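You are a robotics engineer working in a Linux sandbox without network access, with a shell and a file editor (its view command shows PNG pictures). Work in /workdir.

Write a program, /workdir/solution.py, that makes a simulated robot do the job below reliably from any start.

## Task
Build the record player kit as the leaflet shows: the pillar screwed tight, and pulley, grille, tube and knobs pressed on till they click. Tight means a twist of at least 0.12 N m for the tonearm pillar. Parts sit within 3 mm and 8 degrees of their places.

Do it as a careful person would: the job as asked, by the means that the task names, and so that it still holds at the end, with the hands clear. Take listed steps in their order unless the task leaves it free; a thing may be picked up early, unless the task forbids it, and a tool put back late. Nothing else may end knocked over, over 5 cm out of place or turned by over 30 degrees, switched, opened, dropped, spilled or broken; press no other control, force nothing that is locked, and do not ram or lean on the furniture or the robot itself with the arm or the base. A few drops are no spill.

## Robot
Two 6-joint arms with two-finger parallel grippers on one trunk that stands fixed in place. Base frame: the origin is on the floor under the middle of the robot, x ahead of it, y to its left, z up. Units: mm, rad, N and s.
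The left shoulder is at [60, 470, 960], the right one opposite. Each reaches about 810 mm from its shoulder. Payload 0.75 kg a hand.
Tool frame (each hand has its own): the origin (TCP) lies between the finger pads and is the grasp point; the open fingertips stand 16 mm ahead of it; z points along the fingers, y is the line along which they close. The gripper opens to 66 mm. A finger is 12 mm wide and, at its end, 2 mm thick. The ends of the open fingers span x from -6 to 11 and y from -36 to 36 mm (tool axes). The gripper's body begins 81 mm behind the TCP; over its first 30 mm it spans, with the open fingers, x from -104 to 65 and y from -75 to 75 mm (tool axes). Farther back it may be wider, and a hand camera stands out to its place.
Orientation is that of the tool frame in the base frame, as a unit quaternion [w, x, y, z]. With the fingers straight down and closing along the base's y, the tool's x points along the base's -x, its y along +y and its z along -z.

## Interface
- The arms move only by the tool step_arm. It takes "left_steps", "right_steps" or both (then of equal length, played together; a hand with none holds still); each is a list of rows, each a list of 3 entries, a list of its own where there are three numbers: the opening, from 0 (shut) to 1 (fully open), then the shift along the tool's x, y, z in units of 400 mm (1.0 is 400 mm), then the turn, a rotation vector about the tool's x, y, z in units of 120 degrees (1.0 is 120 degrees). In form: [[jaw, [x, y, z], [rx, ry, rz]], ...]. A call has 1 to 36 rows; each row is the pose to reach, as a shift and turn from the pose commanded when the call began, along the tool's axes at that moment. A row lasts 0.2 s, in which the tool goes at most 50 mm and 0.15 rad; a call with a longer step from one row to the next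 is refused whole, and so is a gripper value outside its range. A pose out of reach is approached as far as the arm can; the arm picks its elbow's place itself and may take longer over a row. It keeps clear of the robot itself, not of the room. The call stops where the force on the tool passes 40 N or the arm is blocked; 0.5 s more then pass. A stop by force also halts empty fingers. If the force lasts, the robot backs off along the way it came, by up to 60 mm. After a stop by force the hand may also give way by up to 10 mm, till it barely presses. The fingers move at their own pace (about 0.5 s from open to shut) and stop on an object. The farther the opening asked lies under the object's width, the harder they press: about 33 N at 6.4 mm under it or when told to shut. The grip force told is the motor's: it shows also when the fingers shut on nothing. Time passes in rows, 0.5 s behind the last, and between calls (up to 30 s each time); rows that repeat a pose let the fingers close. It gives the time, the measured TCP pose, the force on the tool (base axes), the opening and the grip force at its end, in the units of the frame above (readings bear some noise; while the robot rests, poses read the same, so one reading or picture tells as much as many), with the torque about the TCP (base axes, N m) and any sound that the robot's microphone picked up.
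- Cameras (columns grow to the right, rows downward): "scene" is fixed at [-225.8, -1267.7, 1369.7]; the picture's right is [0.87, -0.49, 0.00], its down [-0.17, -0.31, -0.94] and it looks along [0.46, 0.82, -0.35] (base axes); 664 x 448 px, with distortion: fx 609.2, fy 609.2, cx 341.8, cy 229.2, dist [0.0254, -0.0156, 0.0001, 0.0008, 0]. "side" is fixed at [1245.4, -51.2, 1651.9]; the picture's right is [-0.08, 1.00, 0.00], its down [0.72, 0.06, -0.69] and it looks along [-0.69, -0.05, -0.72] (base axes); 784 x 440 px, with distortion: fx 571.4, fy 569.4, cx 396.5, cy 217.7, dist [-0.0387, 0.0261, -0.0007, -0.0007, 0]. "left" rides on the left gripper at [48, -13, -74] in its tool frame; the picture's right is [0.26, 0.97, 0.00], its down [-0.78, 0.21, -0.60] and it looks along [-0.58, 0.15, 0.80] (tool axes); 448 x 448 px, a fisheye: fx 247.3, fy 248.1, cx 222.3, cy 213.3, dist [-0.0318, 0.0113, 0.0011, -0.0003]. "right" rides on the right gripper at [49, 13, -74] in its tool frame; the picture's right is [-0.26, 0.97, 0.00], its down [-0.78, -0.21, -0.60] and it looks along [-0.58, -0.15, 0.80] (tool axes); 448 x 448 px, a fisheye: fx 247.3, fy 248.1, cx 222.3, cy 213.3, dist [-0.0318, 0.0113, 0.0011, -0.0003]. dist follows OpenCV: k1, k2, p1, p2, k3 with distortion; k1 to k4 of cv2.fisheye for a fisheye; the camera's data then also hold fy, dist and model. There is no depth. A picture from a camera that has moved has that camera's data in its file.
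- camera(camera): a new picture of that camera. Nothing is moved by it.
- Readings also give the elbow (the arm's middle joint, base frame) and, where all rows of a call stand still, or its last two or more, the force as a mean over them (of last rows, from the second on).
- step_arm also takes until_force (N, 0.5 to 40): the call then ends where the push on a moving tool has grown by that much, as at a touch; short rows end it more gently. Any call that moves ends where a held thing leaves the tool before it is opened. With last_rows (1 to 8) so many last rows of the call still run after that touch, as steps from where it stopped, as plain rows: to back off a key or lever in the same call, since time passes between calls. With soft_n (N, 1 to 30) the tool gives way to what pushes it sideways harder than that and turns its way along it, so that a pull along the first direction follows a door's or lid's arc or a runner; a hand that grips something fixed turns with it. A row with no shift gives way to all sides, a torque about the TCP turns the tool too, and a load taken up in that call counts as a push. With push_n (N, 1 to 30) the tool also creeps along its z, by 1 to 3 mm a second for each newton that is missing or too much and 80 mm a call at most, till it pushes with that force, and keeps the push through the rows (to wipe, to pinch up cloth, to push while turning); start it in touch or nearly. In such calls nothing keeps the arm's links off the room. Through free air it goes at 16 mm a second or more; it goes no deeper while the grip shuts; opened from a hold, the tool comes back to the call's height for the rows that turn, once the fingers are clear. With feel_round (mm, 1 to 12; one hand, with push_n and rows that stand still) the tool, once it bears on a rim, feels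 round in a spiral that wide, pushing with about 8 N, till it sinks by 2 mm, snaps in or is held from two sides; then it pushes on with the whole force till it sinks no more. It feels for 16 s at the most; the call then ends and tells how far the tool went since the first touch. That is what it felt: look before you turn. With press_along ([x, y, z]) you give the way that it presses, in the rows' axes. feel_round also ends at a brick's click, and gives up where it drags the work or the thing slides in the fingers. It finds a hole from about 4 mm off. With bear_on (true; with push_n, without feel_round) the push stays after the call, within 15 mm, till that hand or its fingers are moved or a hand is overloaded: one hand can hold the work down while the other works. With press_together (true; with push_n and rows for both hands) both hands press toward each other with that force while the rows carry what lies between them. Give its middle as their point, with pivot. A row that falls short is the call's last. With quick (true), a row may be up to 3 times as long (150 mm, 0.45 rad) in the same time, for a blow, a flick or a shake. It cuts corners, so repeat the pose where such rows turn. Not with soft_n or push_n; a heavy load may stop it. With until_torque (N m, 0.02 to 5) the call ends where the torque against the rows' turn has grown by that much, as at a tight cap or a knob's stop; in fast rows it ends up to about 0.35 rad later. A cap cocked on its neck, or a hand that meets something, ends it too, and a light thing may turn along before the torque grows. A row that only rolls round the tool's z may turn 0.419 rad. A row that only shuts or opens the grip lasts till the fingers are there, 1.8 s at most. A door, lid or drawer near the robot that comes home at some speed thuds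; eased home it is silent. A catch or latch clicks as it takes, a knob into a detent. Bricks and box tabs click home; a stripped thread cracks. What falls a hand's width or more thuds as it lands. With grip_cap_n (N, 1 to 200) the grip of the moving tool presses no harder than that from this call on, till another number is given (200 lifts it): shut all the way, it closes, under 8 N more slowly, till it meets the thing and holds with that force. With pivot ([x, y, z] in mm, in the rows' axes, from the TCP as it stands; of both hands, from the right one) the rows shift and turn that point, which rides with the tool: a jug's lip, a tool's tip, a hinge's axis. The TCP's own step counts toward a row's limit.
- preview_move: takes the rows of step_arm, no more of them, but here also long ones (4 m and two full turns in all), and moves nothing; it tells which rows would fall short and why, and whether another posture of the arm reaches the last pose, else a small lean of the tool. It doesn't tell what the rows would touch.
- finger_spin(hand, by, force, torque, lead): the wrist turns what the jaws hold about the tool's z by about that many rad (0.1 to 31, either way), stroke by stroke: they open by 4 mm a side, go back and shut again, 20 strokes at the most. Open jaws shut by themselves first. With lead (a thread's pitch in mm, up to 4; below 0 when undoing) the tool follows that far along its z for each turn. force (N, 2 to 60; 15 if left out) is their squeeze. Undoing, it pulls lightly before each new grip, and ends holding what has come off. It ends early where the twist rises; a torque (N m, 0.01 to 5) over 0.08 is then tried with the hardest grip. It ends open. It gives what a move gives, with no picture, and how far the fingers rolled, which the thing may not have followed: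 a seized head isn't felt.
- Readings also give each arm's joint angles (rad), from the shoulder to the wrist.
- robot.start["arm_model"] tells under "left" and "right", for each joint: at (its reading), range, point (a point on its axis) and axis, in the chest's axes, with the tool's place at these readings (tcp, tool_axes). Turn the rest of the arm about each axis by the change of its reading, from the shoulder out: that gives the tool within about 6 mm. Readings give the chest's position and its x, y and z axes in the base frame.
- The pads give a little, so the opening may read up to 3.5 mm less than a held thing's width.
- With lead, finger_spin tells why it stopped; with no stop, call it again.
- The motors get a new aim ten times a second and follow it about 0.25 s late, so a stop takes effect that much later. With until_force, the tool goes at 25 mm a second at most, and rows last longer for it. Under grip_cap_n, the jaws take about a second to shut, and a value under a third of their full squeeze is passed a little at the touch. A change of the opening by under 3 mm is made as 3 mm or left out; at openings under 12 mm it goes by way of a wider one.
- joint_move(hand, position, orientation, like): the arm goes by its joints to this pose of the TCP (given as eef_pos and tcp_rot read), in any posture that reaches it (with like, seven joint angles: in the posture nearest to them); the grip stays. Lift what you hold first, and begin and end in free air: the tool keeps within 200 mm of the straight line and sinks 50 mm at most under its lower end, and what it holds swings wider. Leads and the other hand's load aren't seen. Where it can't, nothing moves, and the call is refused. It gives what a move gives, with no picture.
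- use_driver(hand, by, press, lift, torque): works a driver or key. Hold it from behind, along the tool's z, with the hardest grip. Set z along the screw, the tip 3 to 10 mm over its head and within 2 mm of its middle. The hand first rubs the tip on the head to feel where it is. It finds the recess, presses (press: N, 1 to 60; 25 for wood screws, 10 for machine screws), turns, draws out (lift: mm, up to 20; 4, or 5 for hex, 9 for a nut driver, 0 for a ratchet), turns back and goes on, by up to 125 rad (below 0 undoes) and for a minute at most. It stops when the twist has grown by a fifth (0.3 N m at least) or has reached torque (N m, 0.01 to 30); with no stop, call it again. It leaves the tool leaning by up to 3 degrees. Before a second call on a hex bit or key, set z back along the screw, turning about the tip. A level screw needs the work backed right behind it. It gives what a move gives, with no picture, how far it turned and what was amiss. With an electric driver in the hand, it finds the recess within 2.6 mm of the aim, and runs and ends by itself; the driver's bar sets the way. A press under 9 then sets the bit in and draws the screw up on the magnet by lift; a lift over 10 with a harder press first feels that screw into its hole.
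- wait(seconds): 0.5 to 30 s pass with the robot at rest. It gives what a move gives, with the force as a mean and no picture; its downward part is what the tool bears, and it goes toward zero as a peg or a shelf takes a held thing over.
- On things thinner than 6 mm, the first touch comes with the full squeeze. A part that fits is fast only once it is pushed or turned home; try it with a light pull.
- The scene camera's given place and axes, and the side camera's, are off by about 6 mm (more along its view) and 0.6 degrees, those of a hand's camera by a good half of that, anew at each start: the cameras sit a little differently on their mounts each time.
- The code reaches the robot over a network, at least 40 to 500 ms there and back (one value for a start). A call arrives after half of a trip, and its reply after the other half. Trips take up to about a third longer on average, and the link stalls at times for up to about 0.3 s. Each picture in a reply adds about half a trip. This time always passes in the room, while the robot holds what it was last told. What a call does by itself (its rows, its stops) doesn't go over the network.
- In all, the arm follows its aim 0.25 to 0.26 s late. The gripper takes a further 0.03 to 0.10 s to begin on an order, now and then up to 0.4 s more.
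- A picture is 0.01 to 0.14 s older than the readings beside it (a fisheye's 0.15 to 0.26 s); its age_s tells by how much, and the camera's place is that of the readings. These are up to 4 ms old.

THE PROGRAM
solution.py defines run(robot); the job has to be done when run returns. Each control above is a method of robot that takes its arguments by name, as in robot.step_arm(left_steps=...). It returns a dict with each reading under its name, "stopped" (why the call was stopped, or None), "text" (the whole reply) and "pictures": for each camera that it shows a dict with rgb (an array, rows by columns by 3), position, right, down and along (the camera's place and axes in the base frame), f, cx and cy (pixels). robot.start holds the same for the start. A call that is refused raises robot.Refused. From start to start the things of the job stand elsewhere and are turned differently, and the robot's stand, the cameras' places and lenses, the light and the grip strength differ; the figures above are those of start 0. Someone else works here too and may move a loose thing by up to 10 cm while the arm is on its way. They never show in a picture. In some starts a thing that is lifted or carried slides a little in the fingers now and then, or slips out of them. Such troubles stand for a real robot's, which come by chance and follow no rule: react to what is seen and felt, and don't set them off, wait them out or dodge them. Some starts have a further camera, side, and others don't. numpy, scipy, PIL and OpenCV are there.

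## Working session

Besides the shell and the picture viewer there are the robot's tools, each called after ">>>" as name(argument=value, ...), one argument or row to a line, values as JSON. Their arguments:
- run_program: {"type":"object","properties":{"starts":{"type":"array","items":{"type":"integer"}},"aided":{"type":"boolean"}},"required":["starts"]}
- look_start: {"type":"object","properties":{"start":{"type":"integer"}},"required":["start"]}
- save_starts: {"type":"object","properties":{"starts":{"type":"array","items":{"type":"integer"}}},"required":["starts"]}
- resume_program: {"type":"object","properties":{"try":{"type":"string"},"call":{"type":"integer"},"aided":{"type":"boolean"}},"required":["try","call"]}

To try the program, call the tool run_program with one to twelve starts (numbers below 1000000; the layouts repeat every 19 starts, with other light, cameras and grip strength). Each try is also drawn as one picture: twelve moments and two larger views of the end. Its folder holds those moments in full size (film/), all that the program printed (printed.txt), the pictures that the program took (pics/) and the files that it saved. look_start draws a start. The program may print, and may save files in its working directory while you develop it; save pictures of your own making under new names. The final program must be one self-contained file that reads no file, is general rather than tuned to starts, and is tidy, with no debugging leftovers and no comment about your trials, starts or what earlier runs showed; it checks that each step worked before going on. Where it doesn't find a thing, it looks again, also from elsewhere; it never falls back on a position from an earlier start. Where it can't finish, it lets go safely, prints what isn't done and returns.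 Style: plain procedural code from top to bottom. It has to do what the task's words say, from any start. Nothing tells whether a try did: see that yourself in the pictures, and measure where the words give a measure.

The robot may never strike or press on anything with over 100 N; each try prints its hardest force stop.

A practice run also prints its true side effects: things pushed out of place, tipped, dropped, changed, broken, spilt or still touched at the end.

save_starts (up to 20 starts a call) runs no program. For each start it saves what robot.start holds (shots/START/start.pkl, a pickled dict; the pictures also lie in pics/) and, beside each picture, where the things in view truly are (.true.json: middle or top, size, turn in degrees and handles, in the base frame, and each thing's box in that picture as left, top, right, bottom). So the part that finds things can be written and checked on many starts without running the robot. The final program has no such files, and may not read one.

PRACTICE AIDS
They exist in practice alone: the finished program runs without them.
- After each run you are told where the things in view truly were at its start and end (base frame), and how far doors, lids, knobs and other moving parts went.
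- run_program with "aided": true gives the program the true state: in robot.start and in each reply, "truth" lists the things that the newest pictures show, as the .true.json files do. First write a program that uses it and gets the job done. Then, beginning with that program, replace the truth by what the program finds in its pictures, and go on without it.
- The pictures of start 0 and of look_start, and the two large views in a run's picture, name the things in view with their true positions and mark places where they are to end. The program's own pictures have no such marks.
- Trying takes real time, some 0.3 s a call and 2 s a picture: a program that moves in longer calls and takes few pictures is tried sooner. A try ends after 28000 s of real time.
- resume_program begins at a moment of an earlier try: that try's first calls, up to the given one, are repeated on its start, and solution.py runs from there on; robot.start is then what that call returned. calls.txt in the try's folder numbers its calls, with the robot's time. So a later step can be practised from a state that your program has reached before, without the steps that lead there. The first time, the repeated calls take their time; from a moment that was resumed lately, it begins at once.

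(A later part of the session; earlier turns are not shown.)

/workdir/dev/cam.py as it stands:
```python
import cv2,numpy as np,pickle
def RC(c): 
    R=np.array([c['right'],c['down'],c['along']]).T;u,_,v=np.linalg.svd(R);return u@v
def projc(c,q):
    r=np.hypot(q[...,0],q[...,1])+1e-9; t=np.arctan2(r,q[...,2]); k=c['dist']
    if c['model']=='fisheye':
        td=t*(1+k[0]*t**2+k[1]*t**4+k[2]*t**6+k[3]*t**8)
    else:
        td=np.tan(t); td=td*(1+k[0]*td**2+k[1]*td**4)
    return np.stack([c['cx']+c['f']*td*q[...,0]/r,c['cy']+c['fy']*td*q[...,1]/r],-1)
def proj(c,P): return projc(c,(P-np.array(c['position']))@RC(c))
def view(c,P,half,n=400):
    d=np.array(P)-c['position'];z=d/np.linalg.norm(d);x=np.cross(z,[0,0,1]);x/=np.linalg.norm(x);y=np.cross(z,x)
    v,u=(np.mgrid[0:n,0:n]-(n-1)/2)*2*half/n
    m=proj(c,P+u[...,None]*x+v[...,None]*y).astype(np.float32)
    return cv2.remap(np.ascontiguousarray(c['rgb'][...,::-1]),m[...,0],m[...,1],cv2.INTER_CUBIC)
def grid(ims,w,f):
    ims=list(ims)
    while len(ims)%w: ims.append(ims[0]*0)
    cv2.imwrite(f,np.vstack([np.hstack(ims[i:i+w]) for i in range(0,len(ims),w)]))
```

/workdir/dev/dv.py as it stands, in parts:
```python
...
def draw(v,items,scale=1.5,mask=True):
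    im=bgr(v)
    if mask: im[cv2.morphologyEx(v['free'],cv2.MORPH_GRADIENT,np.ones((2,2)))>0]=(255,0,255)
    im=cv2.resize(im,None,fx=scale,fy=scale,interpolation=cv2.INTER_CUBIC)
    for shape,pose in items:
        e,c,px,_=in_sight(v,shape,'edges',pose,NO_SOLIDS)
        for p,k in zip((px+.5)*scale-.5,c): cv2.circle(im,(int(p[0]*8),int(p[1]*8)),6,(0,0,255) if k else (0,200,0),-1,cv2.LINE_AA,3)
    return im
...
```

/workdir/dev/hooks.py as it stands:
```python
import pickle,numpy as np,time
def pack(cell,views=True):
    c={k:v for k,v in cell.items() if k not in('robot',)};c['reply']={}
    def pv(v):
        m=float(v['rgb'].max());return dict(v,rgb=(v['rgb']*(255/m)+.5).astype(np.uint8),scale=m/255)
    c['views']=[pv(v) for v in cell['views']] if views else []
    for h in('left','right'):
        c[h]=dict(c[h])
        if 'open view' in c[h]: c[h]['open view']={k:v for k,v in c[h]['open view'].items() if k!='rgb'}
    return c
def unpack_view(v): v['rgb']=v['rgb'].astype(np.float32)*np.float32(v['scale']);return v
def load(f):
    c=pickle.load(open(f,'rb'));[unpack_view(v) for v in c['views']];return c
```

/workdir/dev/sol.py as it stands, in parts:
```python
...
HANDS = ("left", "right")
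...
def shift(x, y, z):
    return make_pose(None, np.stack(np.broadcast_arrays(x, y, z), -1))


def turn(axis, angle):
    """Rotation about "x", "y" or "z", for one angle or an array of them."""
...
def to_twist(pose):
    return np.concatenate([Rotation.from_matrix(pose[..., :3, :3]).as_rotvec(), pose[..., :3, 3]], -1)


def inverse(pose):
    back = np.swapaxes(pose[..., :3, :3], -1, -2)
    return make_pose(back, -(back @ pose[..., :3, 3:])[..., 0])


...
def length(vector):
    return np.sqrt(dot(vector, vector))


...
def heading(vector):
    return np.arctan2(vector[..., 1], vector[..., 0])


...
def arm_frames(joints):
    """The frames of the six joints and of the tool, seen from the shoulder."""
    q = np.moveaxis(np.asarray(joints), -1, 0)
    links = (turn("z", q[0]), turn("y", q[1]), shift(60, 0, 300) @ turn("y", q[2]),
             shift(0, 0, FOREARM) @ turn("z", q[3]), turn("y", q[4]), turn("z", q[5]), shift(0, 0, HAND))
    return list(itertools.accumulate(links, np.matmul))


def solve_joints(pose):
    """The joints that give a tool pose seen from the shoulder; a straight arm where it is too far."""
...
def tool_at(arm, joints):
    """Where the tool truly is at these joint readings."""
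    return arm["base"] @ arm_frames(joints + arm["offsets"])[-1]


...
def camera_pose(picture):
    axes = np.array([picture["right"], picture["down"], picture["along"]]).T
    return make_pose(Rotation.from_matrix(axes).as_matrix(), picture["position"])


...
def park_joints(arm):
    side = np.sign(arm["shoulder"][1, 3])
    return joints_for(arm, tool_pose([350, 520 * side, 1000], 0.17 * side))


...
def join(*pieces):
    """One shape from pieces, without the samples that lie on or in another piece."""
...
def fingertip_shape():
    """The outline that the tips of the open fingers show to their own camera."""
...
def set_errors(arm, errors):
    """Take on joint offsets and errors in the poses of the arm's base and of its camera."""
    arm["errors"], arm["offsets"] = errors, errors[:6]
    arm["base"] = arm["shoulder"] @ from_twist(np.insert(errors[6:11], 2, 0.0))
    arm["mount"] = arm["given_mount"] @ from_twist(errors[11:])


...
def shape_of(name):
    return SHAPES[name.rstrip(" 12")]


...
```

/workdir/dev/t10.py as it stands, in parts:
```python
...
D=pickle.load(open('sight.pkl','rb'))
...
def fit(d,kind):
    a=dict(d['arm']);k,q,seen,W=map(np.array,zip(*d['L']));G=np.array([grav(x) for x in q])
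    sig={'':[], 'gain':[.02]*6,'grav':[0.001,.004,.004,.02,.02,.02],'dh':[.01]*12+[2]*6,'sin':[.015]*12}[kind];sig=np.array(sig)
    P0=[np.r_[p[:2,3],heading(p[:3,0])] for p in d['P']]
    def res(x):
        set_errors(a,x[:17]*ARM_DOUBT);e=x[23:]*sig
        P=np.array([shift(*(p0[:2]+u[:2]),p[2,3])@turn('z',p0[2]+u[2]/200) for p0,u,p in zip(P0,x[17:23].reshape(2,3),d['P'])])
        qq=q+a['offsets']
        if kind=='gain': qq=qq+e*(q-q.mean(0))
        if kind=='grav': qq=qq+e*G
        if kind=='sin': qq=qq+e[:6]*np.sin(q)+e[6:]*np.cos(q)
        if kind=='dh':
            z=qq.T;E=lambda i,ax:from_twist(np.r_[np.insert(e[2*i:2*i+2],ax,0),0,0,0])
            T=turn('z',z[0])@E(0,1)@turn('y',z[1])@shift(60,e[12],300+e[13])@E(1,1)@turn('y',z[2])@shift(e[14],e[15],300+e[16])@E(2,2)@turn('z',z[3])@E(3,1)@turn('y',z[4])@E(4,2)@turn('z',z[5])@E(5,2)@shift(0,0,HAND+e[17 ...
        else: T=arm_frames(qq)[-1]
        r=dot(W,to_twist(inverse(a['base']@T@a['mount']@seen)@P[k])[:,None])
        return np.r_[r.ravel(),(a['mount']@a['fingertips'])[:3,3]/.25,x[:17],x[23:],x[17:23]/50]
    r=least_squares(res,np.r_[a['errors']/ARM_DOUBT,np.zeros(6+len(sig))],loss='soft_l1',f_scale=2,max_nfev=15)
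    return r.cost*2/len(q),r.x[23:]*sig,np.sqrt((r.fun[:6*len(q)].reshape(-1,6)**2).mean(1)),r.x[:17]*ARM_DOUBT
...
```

```bash
cd /workdir/dev; export OMP_NUM_THREADS=1; cat > x.py <<'E'
from t10 import *
import json,hooks
for key in ((6,'left'),(10,'right')):
    d=D[key];r=fit(d,'')
    cell=hooks.load(f'cell{key[0]}.pkl')
    print(key,r[3][:6]*1000,r[3][6:8]*1000,r[3][8:11],r[3][11:14]*1000,r[3][14:])
    ix=[[i for i,v in enumerate(cell['views']) if np.allclose(v['joints'],l[1])][0] for l in d['L']]
    print(' '.join('%d%s:%.1f'%(i,'pt'[l[0]],e) for i,l,e in sorted(zip(ix,d['L'],r[2]),key=lambda t:t[0])))
    for i,v in enumerate(cell['views']):
        if v['hand']==key[1]: print(i,v['joints'],end=' ')
    print()
E
python3 x.py; head -30 /workdir/runs/008_start6/calls.txt | cut -c1-150
```

```text
(6, 'left') [ -3.28 -29.51  10.07  17.46 -97.32  37.53] [12.81 16.91] [-0.06 -0.1  -2.97] [-2.24  1.63  1.59] [ 1.79 -1.97 -4.88]
0p:0.7 1p:1.9 2p:2.1 3p:2.1 4p:1.7 4t:6.1 5p:2.1 6p:3.4 7p:1.0 7t:1.1 8p:1.1 8t:3.3 9t:2.9 10t:9.7 11t:0.7 12t:2.4 13t:8.0 14t:2.3 15p:1.7 15t:3.9 16t:4.5 17t:1.5 18t:3.2
0 [-0.71  0.46  1.02  0.01  1.3  -0.01] 1 [-0.76  0.51  1.54 -0.12  0.6  -1.7 ] 2 [-0.93  0.35  2.    1.54  0.39 -1.66] 3 [-1.22  0.92  0.54  0.5   1.77 -1.29] 4 [-0.68  0.29  2.02 -1.46  0.32 -0.53] 5 [-0.53  0.65  1.39 -0.99  0.85  1.56] 6 [-0.84  0.27  1.81  0.39  0.35  1.79] 7 [-0.44  0.39  1.38  0.24  1.44  1.91] 8 [-0.15  0.46  1.55  0.03  1.21  1.89] 9 [-0.47  0.37  1.75  0.2   1.48  0.98] 10 [-0.65  0.43  1.62  0.05  1.34 -0.46] 11 [-0.33  0.6   1.17 -0.25  1.11 -1.54] 12 [-0.03  0.73  1.13 -0.41  1.07 -2.24] 13 [-0.43  1.    0.55 -0.01  1.69 -2.33] 14 [-0.2   0.77  0.81 -0.3   1.81 -0.74] 15 [-0.66  0.96  0.61  0.02  1.93  0.23] 16 [-0.33  0.9   0.71  0.18  1.83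  1.08] 17 [-0.52  0.73  1.01  0.5   1.43  2.44] 18 [ 0.14  0.36  1.68 -0.58  1.4  -0.23] 
(10, 'right') [  0.59   8.14  -7.99 -25.5   55.12  47.89] [-2.57 -4.83] [-0.01  0.02 -0.44] [1.76 1.61 1.56] [ 2.94  2.6  -4.52]
19p:0.9 20p:1.0 21p:1.2 22p:1.1 23p:0.7 24p:2.7 25p:1.0 26t:0.8 27t:1.7 28p:0.8 28t:1.8 29p:0.5 29t:1.1 30t:0.8 31t:1.6 32t:3.1 33t:2.9 34p:1.6 34t:12.3 35t:3.7 36p:0.5 36t:1.0 37p:0.6 37t:0.9
19 [ 0.71  0.46  1.02 -0.01  1.31  0.01] 20 [ 1.07  0.33  1.72 -0.67  0.5  -1.92] 21 [ 1.28  1.05  0.58 -0.78  1.44 -2.  ] 22 [ 0.46  0.23  1.96  1.04  0.49 -1.76] 23 [0.71 0.39 1.94 1.51 0.34 1.96] 24 [0.34 1.03 0.53 0.79 1.69 2.  ] 25 [ 1.28  0.05  2.28 -1.25  0.5   1.87] 26 [0.4  0.67 1.17 0.27 1.2  1.32] 27 [0.17 0.84 0.9  0.21 1.07 1.86] 28 [0.13 0.69 1.08 0.24 1.14 2.6 ] 29 [0.13 0.44 1.51 0.26 0.76 2.83] 30 [0.09 0.25 1.74 0.47 0.83 1.69] 31 [ 0.23  0.37  1.56  0.16  1.29 -0.05] 32 [ 0.12  0.12  1.88  0.21  1.05 -0.22] 33 [ 0.43  0.15  1.95 -0.4   1.08 -1.31] 34 [ 0.22  0.95  0.49 -0.14  1.75 -2.03] 35 [ 0.14  1.04  0.53  0.06  1.8  -0.84] 36 [ 0.42  0.99  0.6   0.11  1.94 -0.03] 37 [ 0.42  0.98  0.61  0.11  1.94 -0.03] 
1 2.0 s joint_move
2 3.5 s joint_move
3 3.6 s camera
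4 3.8 s camera
5 7.0 s step_arm
6 7.8 s step_arm
7 7.9 s camera
8 11.8 s step_arm
9 12.7 s step_arm
10 12.8 s camera
11 16.9 s step_arm
12 17.6 s step_arm
13 17.7 s camera
14 20.9 s step_arm
15 21.7 s step_arm
16 21.8 s camera
17 26.2 s step_arm
18 27.1 s step_arm
19 27.2 s camera
20 32.3 s step_arm
21 33.1 s step_arm
22 33.2 s camera
23 37.3 s step_arm
24 38.1 s step_arm
25 38.1 s camera
26 41.4 s step_arm
27 42.2 s step_arm
28 42.2 s camera
29 43.9 s step_arm
30 44.7 s step_arm
```

```bash
cd /workdir/dev; export OMP_NUM_THREADS=1; python3 - <<'E'
s=open('t10.py').read()
s=s.replace("'sin':[.015]*12}","'sin':[.015]*12,'back':[.01]*6,'gs':[.01]*6}")
s=s.replace("        if kind=='sin'","        if kind=='back': qq=qq+e*d['S']\n        if kind=='gs': qq=qq+e*np.tanh(G/.02)\n        if kind=='sin'")
open('t10.py','w').write(s)
E
cat > x.py <<'E'
from t10 import *
import json,hooks
for s in (6,10,2,3,5):
  cell=hooks.load(f'cell{s}.pkl')
  for h in HANDS:
    d=D[s,h]
    ix=[[i for i,v in enumerate(cell['views']) if np.allclose(v['joints'],l[1])][0] for l in d['L']]
    d['S']=np.array([np.tanh((cell['views'][i]['joints']-(cell['views'][i-1]['joints'] if i not in(0,19) else park_joints(cell[h])))/.01) for i in ix])
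    R={k:fit(d,k) for k in('','back','gs')}
    print(s,h,' '.join('%s %.1f %s'%(k,r[0],(r[1]*1000).round(1)) for k,r in R.items()))
E
python3 x.py
```

```text
6 left  35.4 [] back 34.0 [ 1.7 -0.1 -0.5  0.9 -1.  -0.7] gs 34.2 [-0.   4.8 -1.2 -2.7  0.3 -5.5]
6 right  12.0 [] back 11.8 [-0.4 -0.1  0.1  0.5  0.1 -0.2] gs 11.9 [ 0.   1.2 -0.8  0.6  0.2  2.5]
10 left  9.7 [] back 9.2 [ 0.1 -0.8 -0.3 -0.1  0.   0.3] gs 9.5 [-0.  -1.1 -0.2 -0.7  0.1 -1.2]
10 right  18.9 [] back 18.5 [0.2 0.  0.4 0.4 0.2 1.2] gs 18.2 [ 0.  -1.3  0.7  0.1  1.3  0.5]
2 left  9.7 [] back 9.2 [-0.3 -0.3  0.5  0.2  0.  -0.8] gs 9.3 [ 0.   1.   0.8 -0.4  0.5 -3.9]
2 right  7.9 [] back 7.8 [0.  0.1 0.1 0.2 0.3 0.3] gs 7.6 [-0.  -0.9 -0.4  0.7  0.7 -0.4]
3 left  9.9 [] back 9.5 [ 0.2 -0.1  0.6  0.2  0.4  0. ] gs 9.9 [ 0.   3.1  0.  -0.4  0.2 -0.4]
3 right  7.9 [] back 7.7 [-0.1  0.2 -0.  -0.5  0.2  0.5] gs 7.8 [-0.   0.1  0.5  0.7  0.  -1.1]
5 left  5.3 [] back 5.1 [ 0.2 -0.1 -0.4 -0.3 -0.1 -0.1] gs 5.2 [ 0.  -0.1 -0.   0.1  0.4 -0.3]
5 right  7.0 [] back 6.7 [-0.1  0.1  0.2  0.6  0.5 -0.3] gs 6.7 [-0.   1.3  0.1  0.3  1.3 -0.6]
```

```bash
cd /workdir/dev; export OMP_NUM_THREADS=1; python3 - <<'E'
s=open('t10.py').read()
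s=s.replace("'dh':[.01]*12+[2]*6","'dh':[.06]*12+[6]*6").replace("max_nfev=15","max_nfev=40")
open('t10.py','w').write(s)
E
cat > x.py <<'E'
from t10 import *
import json,hooks
for s in (6,10,2,3,5):
  for h in HANDS:
    d=D[s,h]
    R={k:fit(d,k) for k in('','dh')}
    print(s,h,' '.join('%s %.1f'%(k,r[0]) for k,r in R.items()),(R['dh'][1][:12]*1000).round(),R['dh'][1][12:].round(1))
    if s==6: print(R['dh'][2].round(1))
E
python3 x.py; python3 - <<'E'
import json,glob
for f in sorted(glob.glob('/workdir/runs/008_start6/pics/*left*.json'))[:3]:
    if 'true' not in f: print(f,open(f).read()[:700])
E
```

```text
6 left  35.4 dh 29.4 [ -5. -20.   1.   7.   1.   2.  -2.   8.  -2. -57.  -1.   0.] [ 0.9  4.4  0.9  1.   3.  -1.2]
[0.9 2.  1.6 5.8 2.1 1.6 5.  1.  0.6 0.8 5.8 0.6 2.5 2.6 9.2 0.8 2.6 5.6 1.5 2.2 3.2 3.  1.8]
6 right  12.0 dh 9.8 [  2. -18.   0.   1.   0.   5.  -2.  30.   3.  18.  -0.  -1.] [-1.  -0.5  0.4 -1.   0.6  0.5]
[0.6 0.6 0.6 0.5 0.6 0.5 0.7 1.1 0.8 0.5 0.9 1.4 1.7 1.7 0.8 0.8 1.1 0.8 0.7 6.7 3.  0.9]
10 left  9.7 dh 9.0 [ 1. -4.  1. -1.  3. -0. -2. 13.  1.  9. -1.  0.] [-0.7 -0.2  0.1 -0.7  1.2  0.4]
10 right  18.9 dh 17.7 [  1.   3.  -1.   3.   1.  -1.  -3. -16.   0.  32.  -3.   1.] [-0.7 -1.  -0.8 -0.7  0.2 -0. ]
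2 left  9.7 dh 7.9 [  1. -14.  -6.   3.  -6.  -2.   0.  28.   1.  21.  -1.  -3.] [ 2.3  1.4 -0.8  2.3  1.5  2.1]
2 right  7.9 dh 7.2 [  3.  16.   2.  -2.   4.  -0.  -1. -34.   1.   6.  -1.  -2.] [-1.3 -0.8  0.5 -1.3  0.8  0.6]
3 left  9.9 dh 9.1 [ -2.  -5.   1.   3.   4.  -1.  -2.   8.   1. -12.  -1.  -0.] [-0.7 -0.2  0.1 -0.7  1.7  0.4]
3 right  7.9 dh 7.1 [  1.   9.   2.   1.   3.  -2.  -3. -33.   3.  11.  -2.   0.] [-1.1  0.  -0.5 -1.1  0.4  0.9]
5 left  5.3 dh 5.0 [ -1.  -3.  -0.   0.   1.  -0.  -1. -14.  -0. -12.  -1.   0.] [-0.3  0.5 -0.  -0.3  0.5  0.6]
5 right  7.0 dh 5.4 [ 0. -8.  3. -1.  5. -0. -4. 17.  3. 38. -2. -2.] [-2.9  0.1 -0.2 -2.9 -0.1  0.2]
/workdir/runs/008_start6/pics/000_left.json {"position": [296.9, 65.4, 1079.1], "right": [-0.2505, 0.9679, 0.0216], "down": [0.7845, 0.1899, 0.5904], "along": [0.5673, 0.1648, -0.8068], "f": 247.3, "cx": 222.3, "cy": 213.3, "fy": 248.1, "dist": [-0.0318, 0.0113, 0.0011, -0.0003], "model": "fisheye", "age_s": 0.169}
/workdir/runs/008_start6/pics/007_left.json {"position": [420.1, 145.2, 1094.7], "right": [0.4374, 0.8951, -0.0863], "down": [0.5242, -0.1758, 0.8332], "along": [0.7307, -0.4097, -0.5462], "f": 247.3, "cx": 222.3, "cy": 213.3, "fy": 248.1, "dist": [-0.0318, 0.0113, 0.0011, -0.0003], "model": "fisheye", "age_s": 0.186}
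/workdir/runs/008_start6/pics/011_left.json {"position": [420.5, 57.6, 961.7], "right": [-0.8978, 0.1973, -0.3937], "down": [0.079, 0.9516, 0.2969], "along": [0.4332, 0.2354, -0.87], "f": 247.3, "cx": 222.3, "cy": 213.3, "fy": 248.1, "dist": [-0.0318, 0.0113, 0.0011, -0.0003], "model": "fisheye", "age_s": 0.188}
```

```bash
cd /workdir/dev; export OMP_NUM_THREADS=1; cat > x.py <<'E'
from dv import *
import hooks
cell=hooks.load('cell6.pkl');P=pickle.load(open('found6.pkl','rb'))
grid([draw(cell['views'][i],[(shape_of(n),P[n]) for n in('plinth','left tray','hub','bush')]+[(fingertip_shape(),cell['views'][i]['tool'])],1.2,False) for i in(1,4,5,10,13,16)],3,'/workdir/v/a.png')
E
python3 x.py
```

```text
(no output)
```

View /workdir/v/a.png

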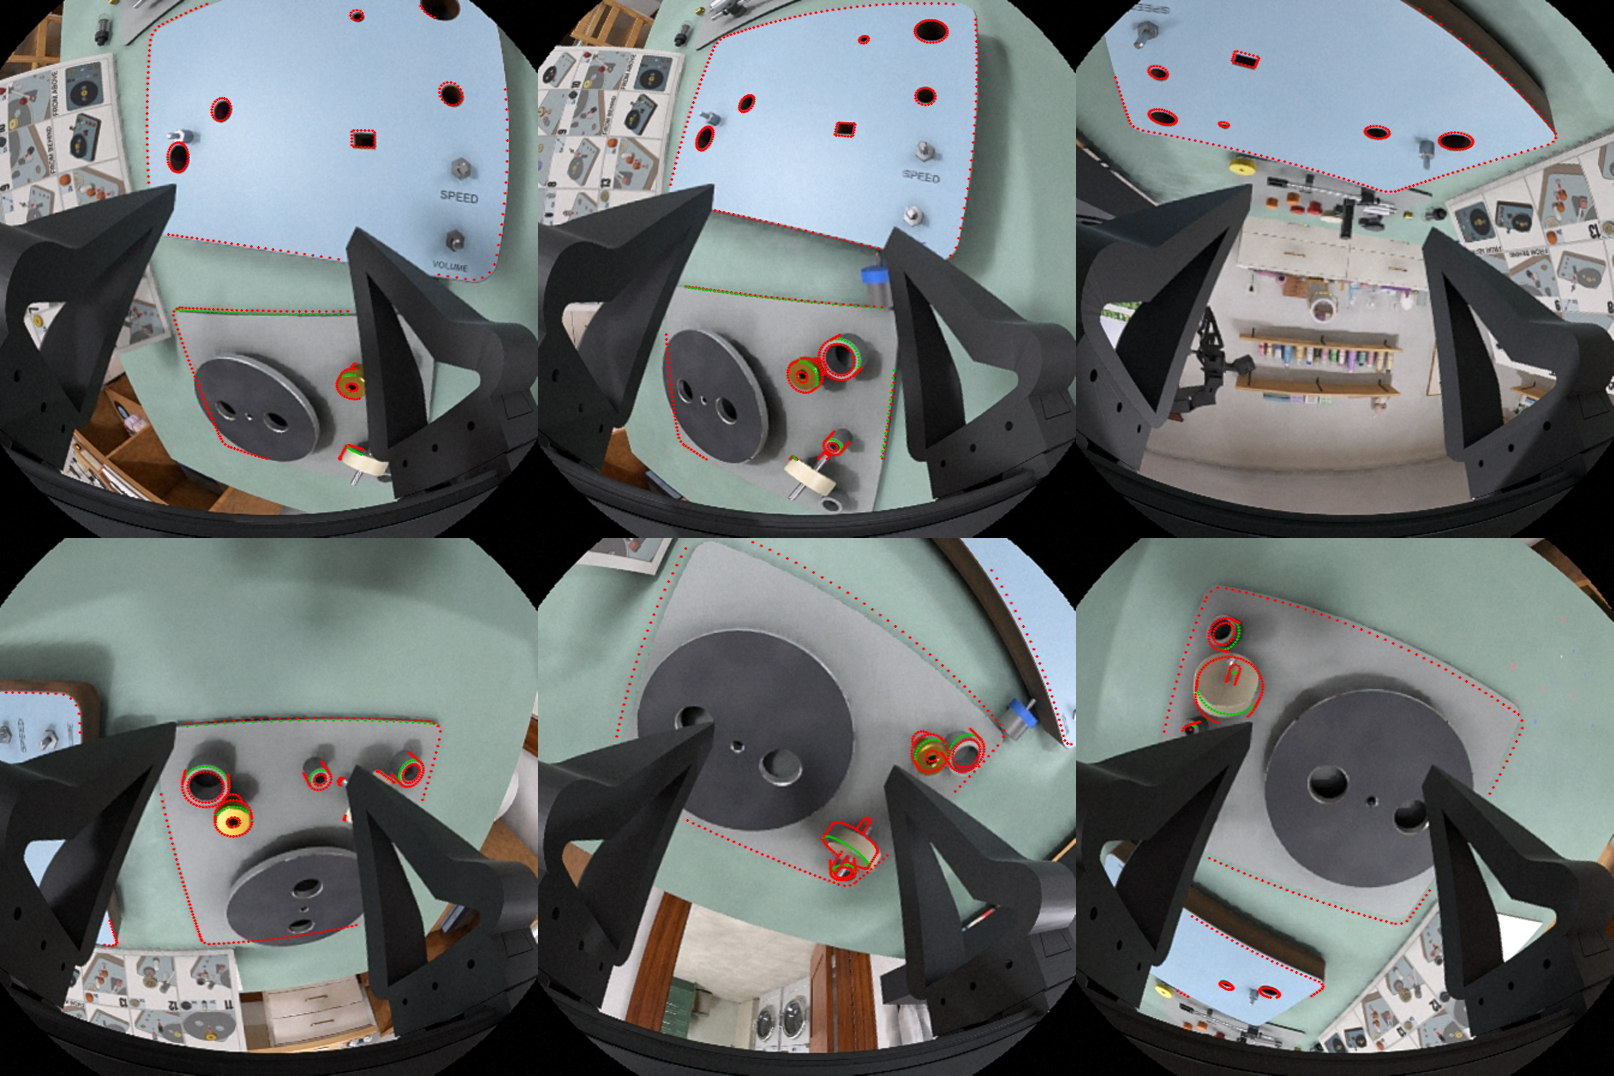

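```bash
cd /workdir/dev; export OMP_NUM_THREADS=1; sed -n 1,30p t1.py; ls ../runs/006_start25 ../runs/004_start4
```

```text
from dv import *
def load(s):
    D=pickle.load(open(f'/workdir/runs/006_start{s}/log.pkl','rb'));cell={**D['arms'],'poses':{},'views':[]};good=[];out=[]
    for e in D['log']:
        arm=cell[e['hand']];arm.update(read=e['read'],width=e['width']);arm.setdefault('table colour',np.float32([140,170,146]))
        v=make_view(arm,e['picture']);v['tag']=e['tag'];cell['views'].append(v)
        if 'plinth' not in cell['poses']:
            g=search([v],SHAPES['plinth'],shift(510,40,780)@turn('z',np.arange(0,6.28,.08)),170,8,3)
        elif e['tag']!='survey':
            g=search([v],SHAPES['plinth'],cell['poses']['plinth']@turn('z',np.arange(-.15,.16,.03)),50,5,1)+[cell['poses']['plinth']]
        else: g=[cell['poses']['plinth']]
        ok=sight_plinth(v,g);out.append('%s%.2f'%('' if ok else '!',v['score']))
        if ok:
            good.append(v);cell['poses'].setdefault('plinth',v['pose']@v['plinth'])
            if e['tag']!='survey': solve_calibration(cell,good)
    solve_calibration(cell,good)
    print(s,' '.join(out))
    cell['truth']=D['truth'];P=cell['poses']['plinth']
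    E=np.array([to_twist(inverse(P)@v['pose']@v['plinth']) for v in good])*[1e3,1e3,1e3,1,1,1]
    t=[t for t in D['truth'] if 'plinth' in t['name']][0]
    print('  plinth',P[:2,3]-t['centre'][:2],round(np.degrees(heading(P[:3,0]))-t['yaw'],1),'rms',np.sqrt((E**2).mean(0)),[cell[h]['mount'][:3,3] for h in HANDS])
    return cell
if __name__=='__main__':
    for s in map(int,sys.argv[1:]):
        t=time.time();cell=load(s);pickle.dump(cell,open(f'/workdir/dev/cell{s}.pkl','wb'))
    print(time.time()-t)
    grid([draw(v,[(SHAPES['plinth'],cell['poses']['plinth'])],1.1) for v in cell['views'][:8]],4,'/workdir/v/a.png')
../runs/004_start4:
calls.txt
film
film.png
log.pkl
pics
printed.txt
solution.py

../runs/006_start25:
calls.txt
film
film.png
log.pkl
pics
printed.txt
solution.py
```

```bash
cd /workdir/dev; export OMP_NUM_THREADS=1; cat > x.py <<'E'
from dv import *
D=pickle.load(open(f'/workdir/runs/006_start25/log.pkl','rb'))
print(D['log'][0].keys())
for e in D['log']:
    a=D['arms'][e['hand']];q=solve_joints(inverse(a['shoulder'])@e['read'])
    d=to_twist(inverse(e['read']@a['given_mount'])@camera_pose(e['picture']))
    if e['hand']=='left': print(q,d[:3]*1000,d[3:],[ (k,np.array(v)) for k,v in e.items() if 'joint' in k or k=='q'])
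E
python3 x.py | cut -c1-220; cat > y.py <<'E'
from t10 import *
# residual in tool frame / world for each sighting, after fit on non-stretched
for key in((6,'left'),(10,'right'),(6,'right')):
    d=D[key];r=fit(dict(d,L=[l for l in d['L'] if l[1][2]>1]),'');a=dict(d['arm']);set_errors(a,r[3]);print(key,r[0],r[3][:6]*1000)
    for k in(0,1):
        L=[l for l in d['L'] if l[0]==k];Ps=np.array([tool_at(a,l[1])@a['mount']@l[2] for l in L]);ref=np.median(Ps[[l[1][2]>1 for l in L]],0)
        ref=shift(*ref[:2,3],d['P'][k][2,3])@turn('z',heading(ref[:3,0]))
        for l in L:
            T=ref@inverse(l[2])@inverse(a['mount']);T0=tool_at(a,l[1]);Rz=turn('z',-l[1][0])[:3,:3]
            print(k,l[1],(Rz@to_twist(T@inverse(T0))[:3]*1000).round(),(Rz@(T-T0)[:3,3]).round(1))
    break
E
python3 y.py
```

```text
dict_keys(['hand', 'tag', 'picture', 'read', 'width', 'want', 'got', 'way'])
[-0.71  0.44  1.04  0.    1.3  -0.01] [-0.08 -1.36 -0.23] [0.02 0.25 0.08] []
[-0.74  0.42  1.64 -0.27  0.54 -1.9 ] [ 1.37  0.73 -0.62] [ 0.08 -0.1  -0.28] []
[-0.34  0.91  0.64 -0.65  1.59 -1.01] [ 1.63 -4.01 -0.39] [ 0.02 -0.26 -0.11] []
[-1.36  0.96  0.42  0.71  1.86 -0.57] [-0.65 -2.53 -0.42] [0.29 0.13 0.1 ] []
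[-1.16  0.15  1.84  0.73  0.83  0.06] [ 1.68 -3.38  0.9 ] [ 0.28  0.36 -0.08] []
[-1.29  0.82  0.97  0.65  1.23  0.86] [ 0.16 -1.97  0.04] [0.04 0.43 0.09] []
[-0.68  0.01  2.16 -0.61  0.44  1.18] [ 0.58 -1.97 -0.38] [-0.07  0.    0.07] []
[-0.23  0.59  1.04 -0.65  1.32  1.85] [-0.55 -3.04 -0.44] [0.33 0.25 0.08] []
[-0.66  1.08  0.39 -0.    1.06 -0.15] [-0.13 -2.03 -0.73] [ 0.22  0.03 -0.16] []
[-0.76  0.98  0.49  0.    1.46 -1.26] [ 0.69 -1.88  0.34] [ 0.22  0.05 -0.19] []
[-0.9   0.76  0.91 -0.    1.48 -0.41] [ 0.29 -2.36  0.72] [ 0.15  0.3  -0.16] []
[-0.72  0.4   1.51 -0.    1.23 -1.22] [ 0.89 -3.24 -0.38] [0.18 0.14 0.07] []
[-0.58  0.71  0.98  0.    1.45 -0.09] [-0.26 -2.03  0.33] [ 0.15  0.29 -0.29] []
[-0.49  1.03  0.4   0.01  1.46 -0.99] [ 2.56 -4.59  0.54] [ 0.14  0.23 -0.07] []
[-0.29  1.05  0.32 -0.    1.76  0.21] [ 0.09 -3.13  0.1 ] [ 0.56  0.73 -0.58] []
[-0.36  0.49  1.38  0.    1.28 -0.86] [ 1.05 -1.76  0.48] [ 0.02  0.28 -0.12] []
[-0.46  0.18  1.86 -0.    1.1   0.04] [ 0.65 -3.51 -0.71] [ 0.25  0.03 -0.11] []
[-0.12  0.06  2.01  0.    1.07 -0.62] [-0.74 -2.71 -0.37] [0.43 0.48 0.01] []
[-0.09  0.39  1.53 -0.    1.22  0.41] [ 0.92 -3.78 -0.43] [ 0.28  0.05 -0.22] []
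[-0.07  0.81  0.78  0.    1.53 -0.57] [ 1.73 -2.15  0.18] [ 0.28  0.36 -0.27] []
(6, 'left') 24.915491431221792 [ -3.46  -5.95  -7.14  17.43 -97.87  37.12]
0 [-0.71  0.46  1.02  0.01  1.3  -0.01] [ 1. -6.  2.] [-1.8 -0.   0.1]
0 [-0.76  0.51  1.54 -0.12  0.6  -1.7 ] [-3. -7. -1.] [ 0.6  0.2 -0.5]
0 [-0.93  0.35  2.    1.54  0.39 -1.66] [ 5. -3.  3.] [ 0.4  0.7 -0.4]
0 [-1.22  0.92  0.54  0.5   1.77 -1.29] [ 4. -4.  4.] [0.4 1.  0.4]
0 [-0.68  0.29  2.02 -1.46  0.32 -0.53] [ 3.  1. -1.] [-0.5  0.7 -1.7]
0 [-0.53  0.65  1.39 -0.99  0.85  1.56] [ 2. -1. -2.] [-0.5  0.6 -0.5]
0 [-0.84  0.27  1.81  0.39  0.35  1.79] [-4. -1. -4.] [-0.2 -1.  -0.6]
0 [-0.44  0.39  1.38  0.24  1.44  1.91] [-2. -1.  3.] [-1.  -0.2 -1.5]
0 [-0.15  0.46  1.55  0.03  1.21  1.89] [-4.  1.  1.] [-0.8 -0.9 -2.2]
0 [-0.66  0.96  0.61  0.02  1.93  0.23] [-1. -3. -6.] [ 4.2 -0.1  1.2]
1 [-0.68  0.29  2.02 -1.46  0.32 -0.53] [-40.  29.  -0.] [4.1 5.7 4.9]
1 [-0.44  0.39  1.38  0.24  1.44  1.91] [1. 2. 2.] [ 0.8 -0.1  0.7]
1 [-0.15  0.46  1.55  0.03  1.21  1.89] [ 9. 18. -2.] [3.8 0.5 3.3]
1 [-0.47  0.37  1.75  0.2   1.48  0.98] [-9. 32.  5.] [4.3 0.5 3. ]
1 [-0.65  0.43  1.62  0.05  1.34 -0.46] [-60.  32.  -8.] [3.4 7.3 6.5]
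1 [-0.33  0.6   1.17 -0.25  1.11 -1.54] [-2. -2. -2.] [0.9 0.9 0.6]
1 [-0.03  0.73  1.13 -0.41  1.07 -2.24] [-4. -1.  1.] [-0.4  1.2 -0.9]
1 [-0.43  1.    0.55 -0.01  1.69 -2.33] [  3. -10. -16.] [ 8.6 -3.7  3. ]
1 [-0.2   0.77  0.81 -0.3   1.81 -0.74] [-7. -5. -6.] [3.6 0.1 1.6]
1 [-0.66  0.96  0.61  0.02  1.93  0.23] [-13. -12.  -6.] [4.5 1.9 5.3]
1 [-0.33  0.9   0.71  0.18  1.83  1.08] [-6.  3. -7.] [ 8.3 -1.5  1.9]
1 [-0.52  0.73  1.01  0.5   1.43  2.44] [ 0. -7.  3.] [-0.9 -0.2  1.2]
1 [ 0.14  0.36  1.68 -0.58  1.4  -0.23] [ 7.  1. -0.] [-0.5 -1.2  3. ]
```

```bash
cd /workdir/dev; export OMP_NUM_THREADS=1; cat > x.py <<'E'
from dv import *
import hooks,json
cell=hooks.load('cell6.pkl');a=cell['left']
F=[f for f in sorted(glob.glob('/workdir/runs/008_start6/pics/*left.json'))][1:]
for f,v in zip(F,cell['views']):
    j=json.load(open(f));T=a['shoulder']@arm_frames(v['joints'])[-1]
    print(f[-13:],v['joints'],(T@a['given_mount'])[:3,3]-j['position'],T[:3,3])
E
python3 x.py; sed -n 28,66p /workdir/runs/008_start6/calls.txt | tr '\n' ';'
```

```text
007_left.json [-0.71  0.46  1.02  0.01  1.3  -0.01] [-0.08  0.11  0.05] [ 483.4  110.2 1042.3]
011_left.json [-0.76  0.51  1.54 -0.12  0.6  -1.7 ] [-0.23  0.2   0.42] [457.9  74.9 882.8]
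015_left.json [-0.93  0.35  2.    1.54  0.39 -1.66] [-0.16  0.18  0.03] [420.5 111.3 880.5]
018_left.json [-1.22  0.92  0.54  0.5   1.77 -1.29] [-0.13 -0.07  0.03] [336.9 -19.1 950.4]
022_left.json [-0.68  0.29  2.02 -1.46  0.32 -0.53] [-0.    0.17  0.3 ] [408.7 107.4 894.6]
026_left.json [-0.53  0.65  1.39 -0.99  0.85  1.56] [ 0.03  0.15 -0.07] [492.   68.6 891. ]
030_left.json [-0.84  0.27  1.81  0.39  0.35  1.79] [-0.09  0.19 -0.16] [434.6  88.7 943. ]
033_left.json [-0.44  0.39  1.38  0.24  1.44  1.91] [-0.21  0.26  0.07] [487.8 321.1 960.2]
037_left.json [-0.15  0.46  1.55  0.03  1.21  1.89] [0.26 0.16 0.14] [498.6 408.7 876.6]
040_left.json [-0.47  0.37  1.75  0.2   1.48  0.98] [-0.07 -0.2   0.22] [374.9 352.9 886.9]
044_left.json [-0.65  0.43  1.62  0.05  1.34 -0.46] [-0.14 -0.05  0.01] [382.9 236.2 877.3]
048_left.json [-0.33  0.6   1.17 -0.25  1.11 -1.54] [ 0.17 -0.11  0.28] [582.2 244.8 930. ]
051_left.json [-0.03  0.73  1.13 -0.41  1.07 -2.24] [-0.33  0.11 -0.01] [636.7 383.  879.9]
055_left.json [-0.43  1.    0.55 -0.01  1.69 -2.33] [ 0.14 -0.12  0.07] [574.6 232.4 883. ]
058_left.json [-0.2   0.77  0.81 -0.3   1.81 -0.74] [ 0.01 -0.14 -0.08] [541.2 314.9 943.7]
062_left.json [-0.66  0.96  0.61  0.02  1.93  0.23] [-0.32 -0.09 -0.3 ] [466.2 160.8 896.8]
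065_left.json [-0.33  0.9   0.71  0.18  1.83  1.08] [-0.45  0.19  0.08] [556.4 333.6 898.6]
069_left.json [-0.52  0.73  1.01  0.5   1.43  2.44] [-0.15  0.07 -0.15] [577.2 286.3 919.7]
073_left.json [ 0.14  0.36  1.68 -0.58  1.4  -0.23] [0.13 0.04 0.38] [455.8 416.7 921.2]
28 42.2 s camera;29 43.9 s step_arm;30 44.7 s step_arm;31 44.8 s camera;32 47.0 s step_arm;33 47.8 s step_arm;34 47.9 s camera;35 51.0 s step_arm;36 51.8 s step_arm;37 51.9 s camera;38 55.3 s step_arm;39 56.1 s step_arm;40 56.2 s camera;41 58.9 s step_arm;42 59.7 s step_arm;43 59.8 s camera;44 62.1 s step_arm;45 62.9 s step_arm;46 62.9 s camera;47 66.2 s step_arm;48 67.0 s step_arm;49 67.1 s camera;50 70.3 s step_arm;51 71.1 s step_arm;52 71.2 s camera;53 73.3 s step_arm;54 74.3 s step_arm;55 74.4 s camera;56 78.1 s step_arm;57 78.9 s step_arm;58 79.0 s camera;59 85.7 s step_arm;60 86.5 s step_arm;61 86.6 s camera;62 89.0 s step_arm;63 92.2 s step_arm;64 93.0 s step_arm;65 93.0 s camera;66 96.4 s step_arm;
```

```bash
cd /workdir/dev; export OMP_NUM_THREADS=1; cat > y.py <<'E'
from t10 import *
rows=[]
for key,d in D.items():
    r=fit(d,'');L=[l for l,e in zip(d['L'],r[2]) if l[1][2]>1 and (e<1.5 or l[0]==0)]
    r=fit(dict(d,L=L),'');a=dict(d['arm']);set_errors(a,r[3]);o=[]
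    for k in(0,1):
        Ps=np.array([tool_at(a,l[1])@a['mount']@l[2] for l in L if l[0]==k]);ref=np.median(Ps,0)
        ref=shift(*ref[:2,3],d['P'][k][2,3])@turn('z',heading(ref[:3,0]))
        for l in d['L']:
            if l[0]!=k or l[1][2]>1: continue
            T=ref@inverse(l[2])@inverse(a['mount']);T0=tool_at(a,l[1]);Rz=turn('z',-l[1][0])[:3,:3]
            if length(to_twist(T@inverse(T0))[:3])<.02: o.append((l[1][2],l[1][4],*(Rz@(T-T0)[:3,3])))
    print(key,(r[3][:6]*1000).round(),' '.join('%.2f/%.1f:%.0f,%.0f,%.0f'%x for x in sorted(o)))
E
python3 y.py
```

```text
(0, 'left') [ -1.  -2.   2.  34. -10. -26.] 0.58/1.5:0,-1,-1 0.58/1.5:3,-1,-1 0.76/1.5:0,0,-0 0.93/1.1:-1,0,1
(0, 'right') [  1.   1.  -7. -25.  -0.  12.] 0.52/1.8:-1,-1,-0 0.52/1.8:-1,2,0 0.64/1.1:0,-0,-1 0.81/1.6:-2,1,2 0.85/1.4:-1,1,2 0.94/1.2:0,0,-0
(1, 'left') [  4.  -3. -11. -73.   5.  15.] 0.56/1.7:0,-1,-1 0.56/1.7:1,0,1 0.66/1.7:0,1,1 0.69/1.3:0,-0,1 0.73/1.5:-1,1,1 0.82/1.3:-0,1,0 0.85/1.8:0,0,0 0.86/1.3:1,1,1
(1, 'right') [  1.  -6.  -2.  -9. -41.   7.] 0.75/1.8:-0,-0,0 0.79/1.7:-0,-0,-1 0.84/1.9:-0,0,-0 0.85/1.9:-0,1,-0 0.85/1.2:-3,-1,1
(2, 'left') [-2. -6. -0. 48. 35. 48.] 0.52/1.6:-2,-1,0 0.74/1.7:-1,1,-1 0.74/1.7:-0,2,0 0.83/1.6:0,1,0 0.91/1.4:-1,-0,-1 0.91/1.4:-0,-0,1
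(2, 'right') [  3.   4.   4. -57.  10.  40.] 0.59/2.0:2,-0,1 0.76/1.5:-1,-1,-0 0.95/1.5:-3,3,-0 0.97/1.5:-3,-1,0 0.97/1.5:-1,1,-1 0.99/1.3:-0,-0,0
(3, 'left') [ -1. -12.  -2.  13. -20.  -2.] 0.52/1.6:1,1,0 0.81/1.3:-0,0,0 0.92/1.4:0,-0,-1 0.92/1.4:1,-1,1 0.96/1.4:-1,-1,1 0.97/1.8:0,1,1 0.98/1.2:0,0,1
(3, 'right') [  2.   3.  -6. -57.  18.  -3.] 0.54/1.4:0,-1,-0 0.86/1.1:-2,-0,2 0.94/1.8:-1,-0,-0 0.94/1.8:-1,-1,-0
(4, 'left') [  3.  -4.   2. -60.  20. -84.] 0.72/1.7:-2,2,2 0.72/1.7:-0,1,0 0.83/1.7:-1,2,1 0.87/1.3:1,1,0 0.94/1.4:-0,0,-0 0.95/1.2:-0,1,1 0.98/1.6:-2,1,-1 0.98/1.6:4,1,0
(4, 'right') [  1.   2.  -4.  -7. -41.   6.] 0.75/1.5:1,-1,0 0.86/1.8:-1,1,-1 0.95/1.8:-1,1,-0 0.95/1.8:1,-1,1 0.97/1.4:-2,1,-1
(5, 'left') [ -1.   1.   0. -23. -20.  -2.] 0.53/1.5:-1,0,0 0.66/1.6:0,1,-0 0.66/1.6:1,1,-0 0.74/1.8:-0,0,0 0.74/1.8:1,1,-1 0.77/1.5:-0,-0,-1
(5, 'right') [ -3. -10.  -0.  29.  64.   9.] 0.64/1.2:-0,-0,-1 0.69/1.0:-1,-1,-2 0.76/1.9:-1,-0,-1 0.85/1.5:-2,3,1 0.85/1.5:0,-0,-1 0.90/1.0:-1,1,1 0.90/1.0:0,0,-1 0.92/1.2:-2,2,1 0.98/1.2:0,-0,-1
(6, 'left') [ -4.  -5.  -5.  19. -98.  35.] 0.54/1.8:1,1,1 0.55/1.7:8,-4,3 0.61/1.9:4,1,5 0.61/1.9:4,-0,1 0.71/1.8:7,-2,2 0.81/1.8:3,0,2
(6, 'right') [-4. -5.  9. 49. 30. 77.] 0.55/1.4:-3,2,3 0.55/1.4:-1,-1,-1 0.62/1.6:0,-1,-0 0.68/1.7:-1,0,-0 0.90/1.8:-1,0,-1
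(7, 'left') [ -1.   5.  -1.  -2.  -0. -39.] 0.61/1.8:-1,-0,4 0.61/1.8:-1,2,1 0.82/1.4:-1,-0,1 0.85/1.3:-0,-0,1
(7, 'right') [  2.  -3.   7. -74.  -2. -20.] 0.59/1.9:-0,-0,-0 0.87/1.8:-1,0,0 0.87/1.8:-0,1,-1
(8, 'left') [ -0.  -0.  -5.  14.  -6. -23.] 0.55/1.8:-1,1,-0 0.72/1.3:-1,1,-1 0.72/1.3:0,-0,0 0.95/1.3:-1,0,-0 0.95/1.3:3,1,-0
(8, 'right') [ -1.  -2.   5.  16. -21.  61.] 0.54/1.3:-0,-0,-0 0.54/1.2:-0,0,-0 0.55/1.8:-4,1,2 0.88/1.1:-0,0,-1
(9, 'left') [ -1.   7.  -5.   9. -10.  30.] 0.52/1.8:-0,0,-1 0.66/1.6:0,0,0 0.69/1.5:0,1,0 0.76/1.5:0,1,0 0.76/1.5:1,0,-1 0.96/1.6:0,1,-0 0.96/1.6:1,0,-1
(9, 'right') [  0.   3.   3. -13.  -2. -54.] 0.66/1.5:0,-0,0 0.92/1.2:-2,-1,1 0.92/1.2:-2,-1,-1 0.93/1.1:-2,0,1 0.94/1.2:-2,-1,-0 0.94/1.2:-1,-0,1
(10, 'left') [ -1.   4.   3.  23.  14. -68.] 0.52/1.7:-1,0,0 0.65/1.6:-1,0,1 0.73/1.7:-1,2,0 0.73/1.7:-0,0,0 0.85/1.3:-0,2,-1 0.94/1.3:-1,0,0
(10, 'right') [  1.   1.  -2. -25.  55.  48.] 0.49/1.7:-5,-3,-1 0.53/1.7:-3,-3,-2 0.53/1.8:-5,-1,1 0.58/1.4:-0,-0,0 0.60/1.9:-4,3,-2 0.60/1.9:0,-0,-1 0.61/1.9:-4,3,-2 0.61/1.9:2,-0,-1 0.90/1.1:-1,0,2
(11, 'left') [  0.  -8.   4. -10.  -8.  12.] 0.49/1.4:0,1,-0 0.79/1.5:-0,0,-0 0.94/1.7:-0,2,0 0.94/1.7:3,0,-2 0.95/1.6:0,1,0 0.95/1.6:1,1,-2 0.96/1.3:2,1,1
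(11, 'right') [ -2.  -8.  -1.  36.  20. -12.] 0.54/2.0:-0,-0,0 0.56/1.1:0,-0,-1 0.74/1.5:-1,1,1 0.78/1.7:0,-1,-1 0.81/1.6:-2,3,1 0.81/1.6:-0,1,-1 0.87/1.2:-0,-0,-1 0.91/1.1:-1,1,1 0.91/1.1:0,0,0 0.98/1.2:-1,-1,1
```

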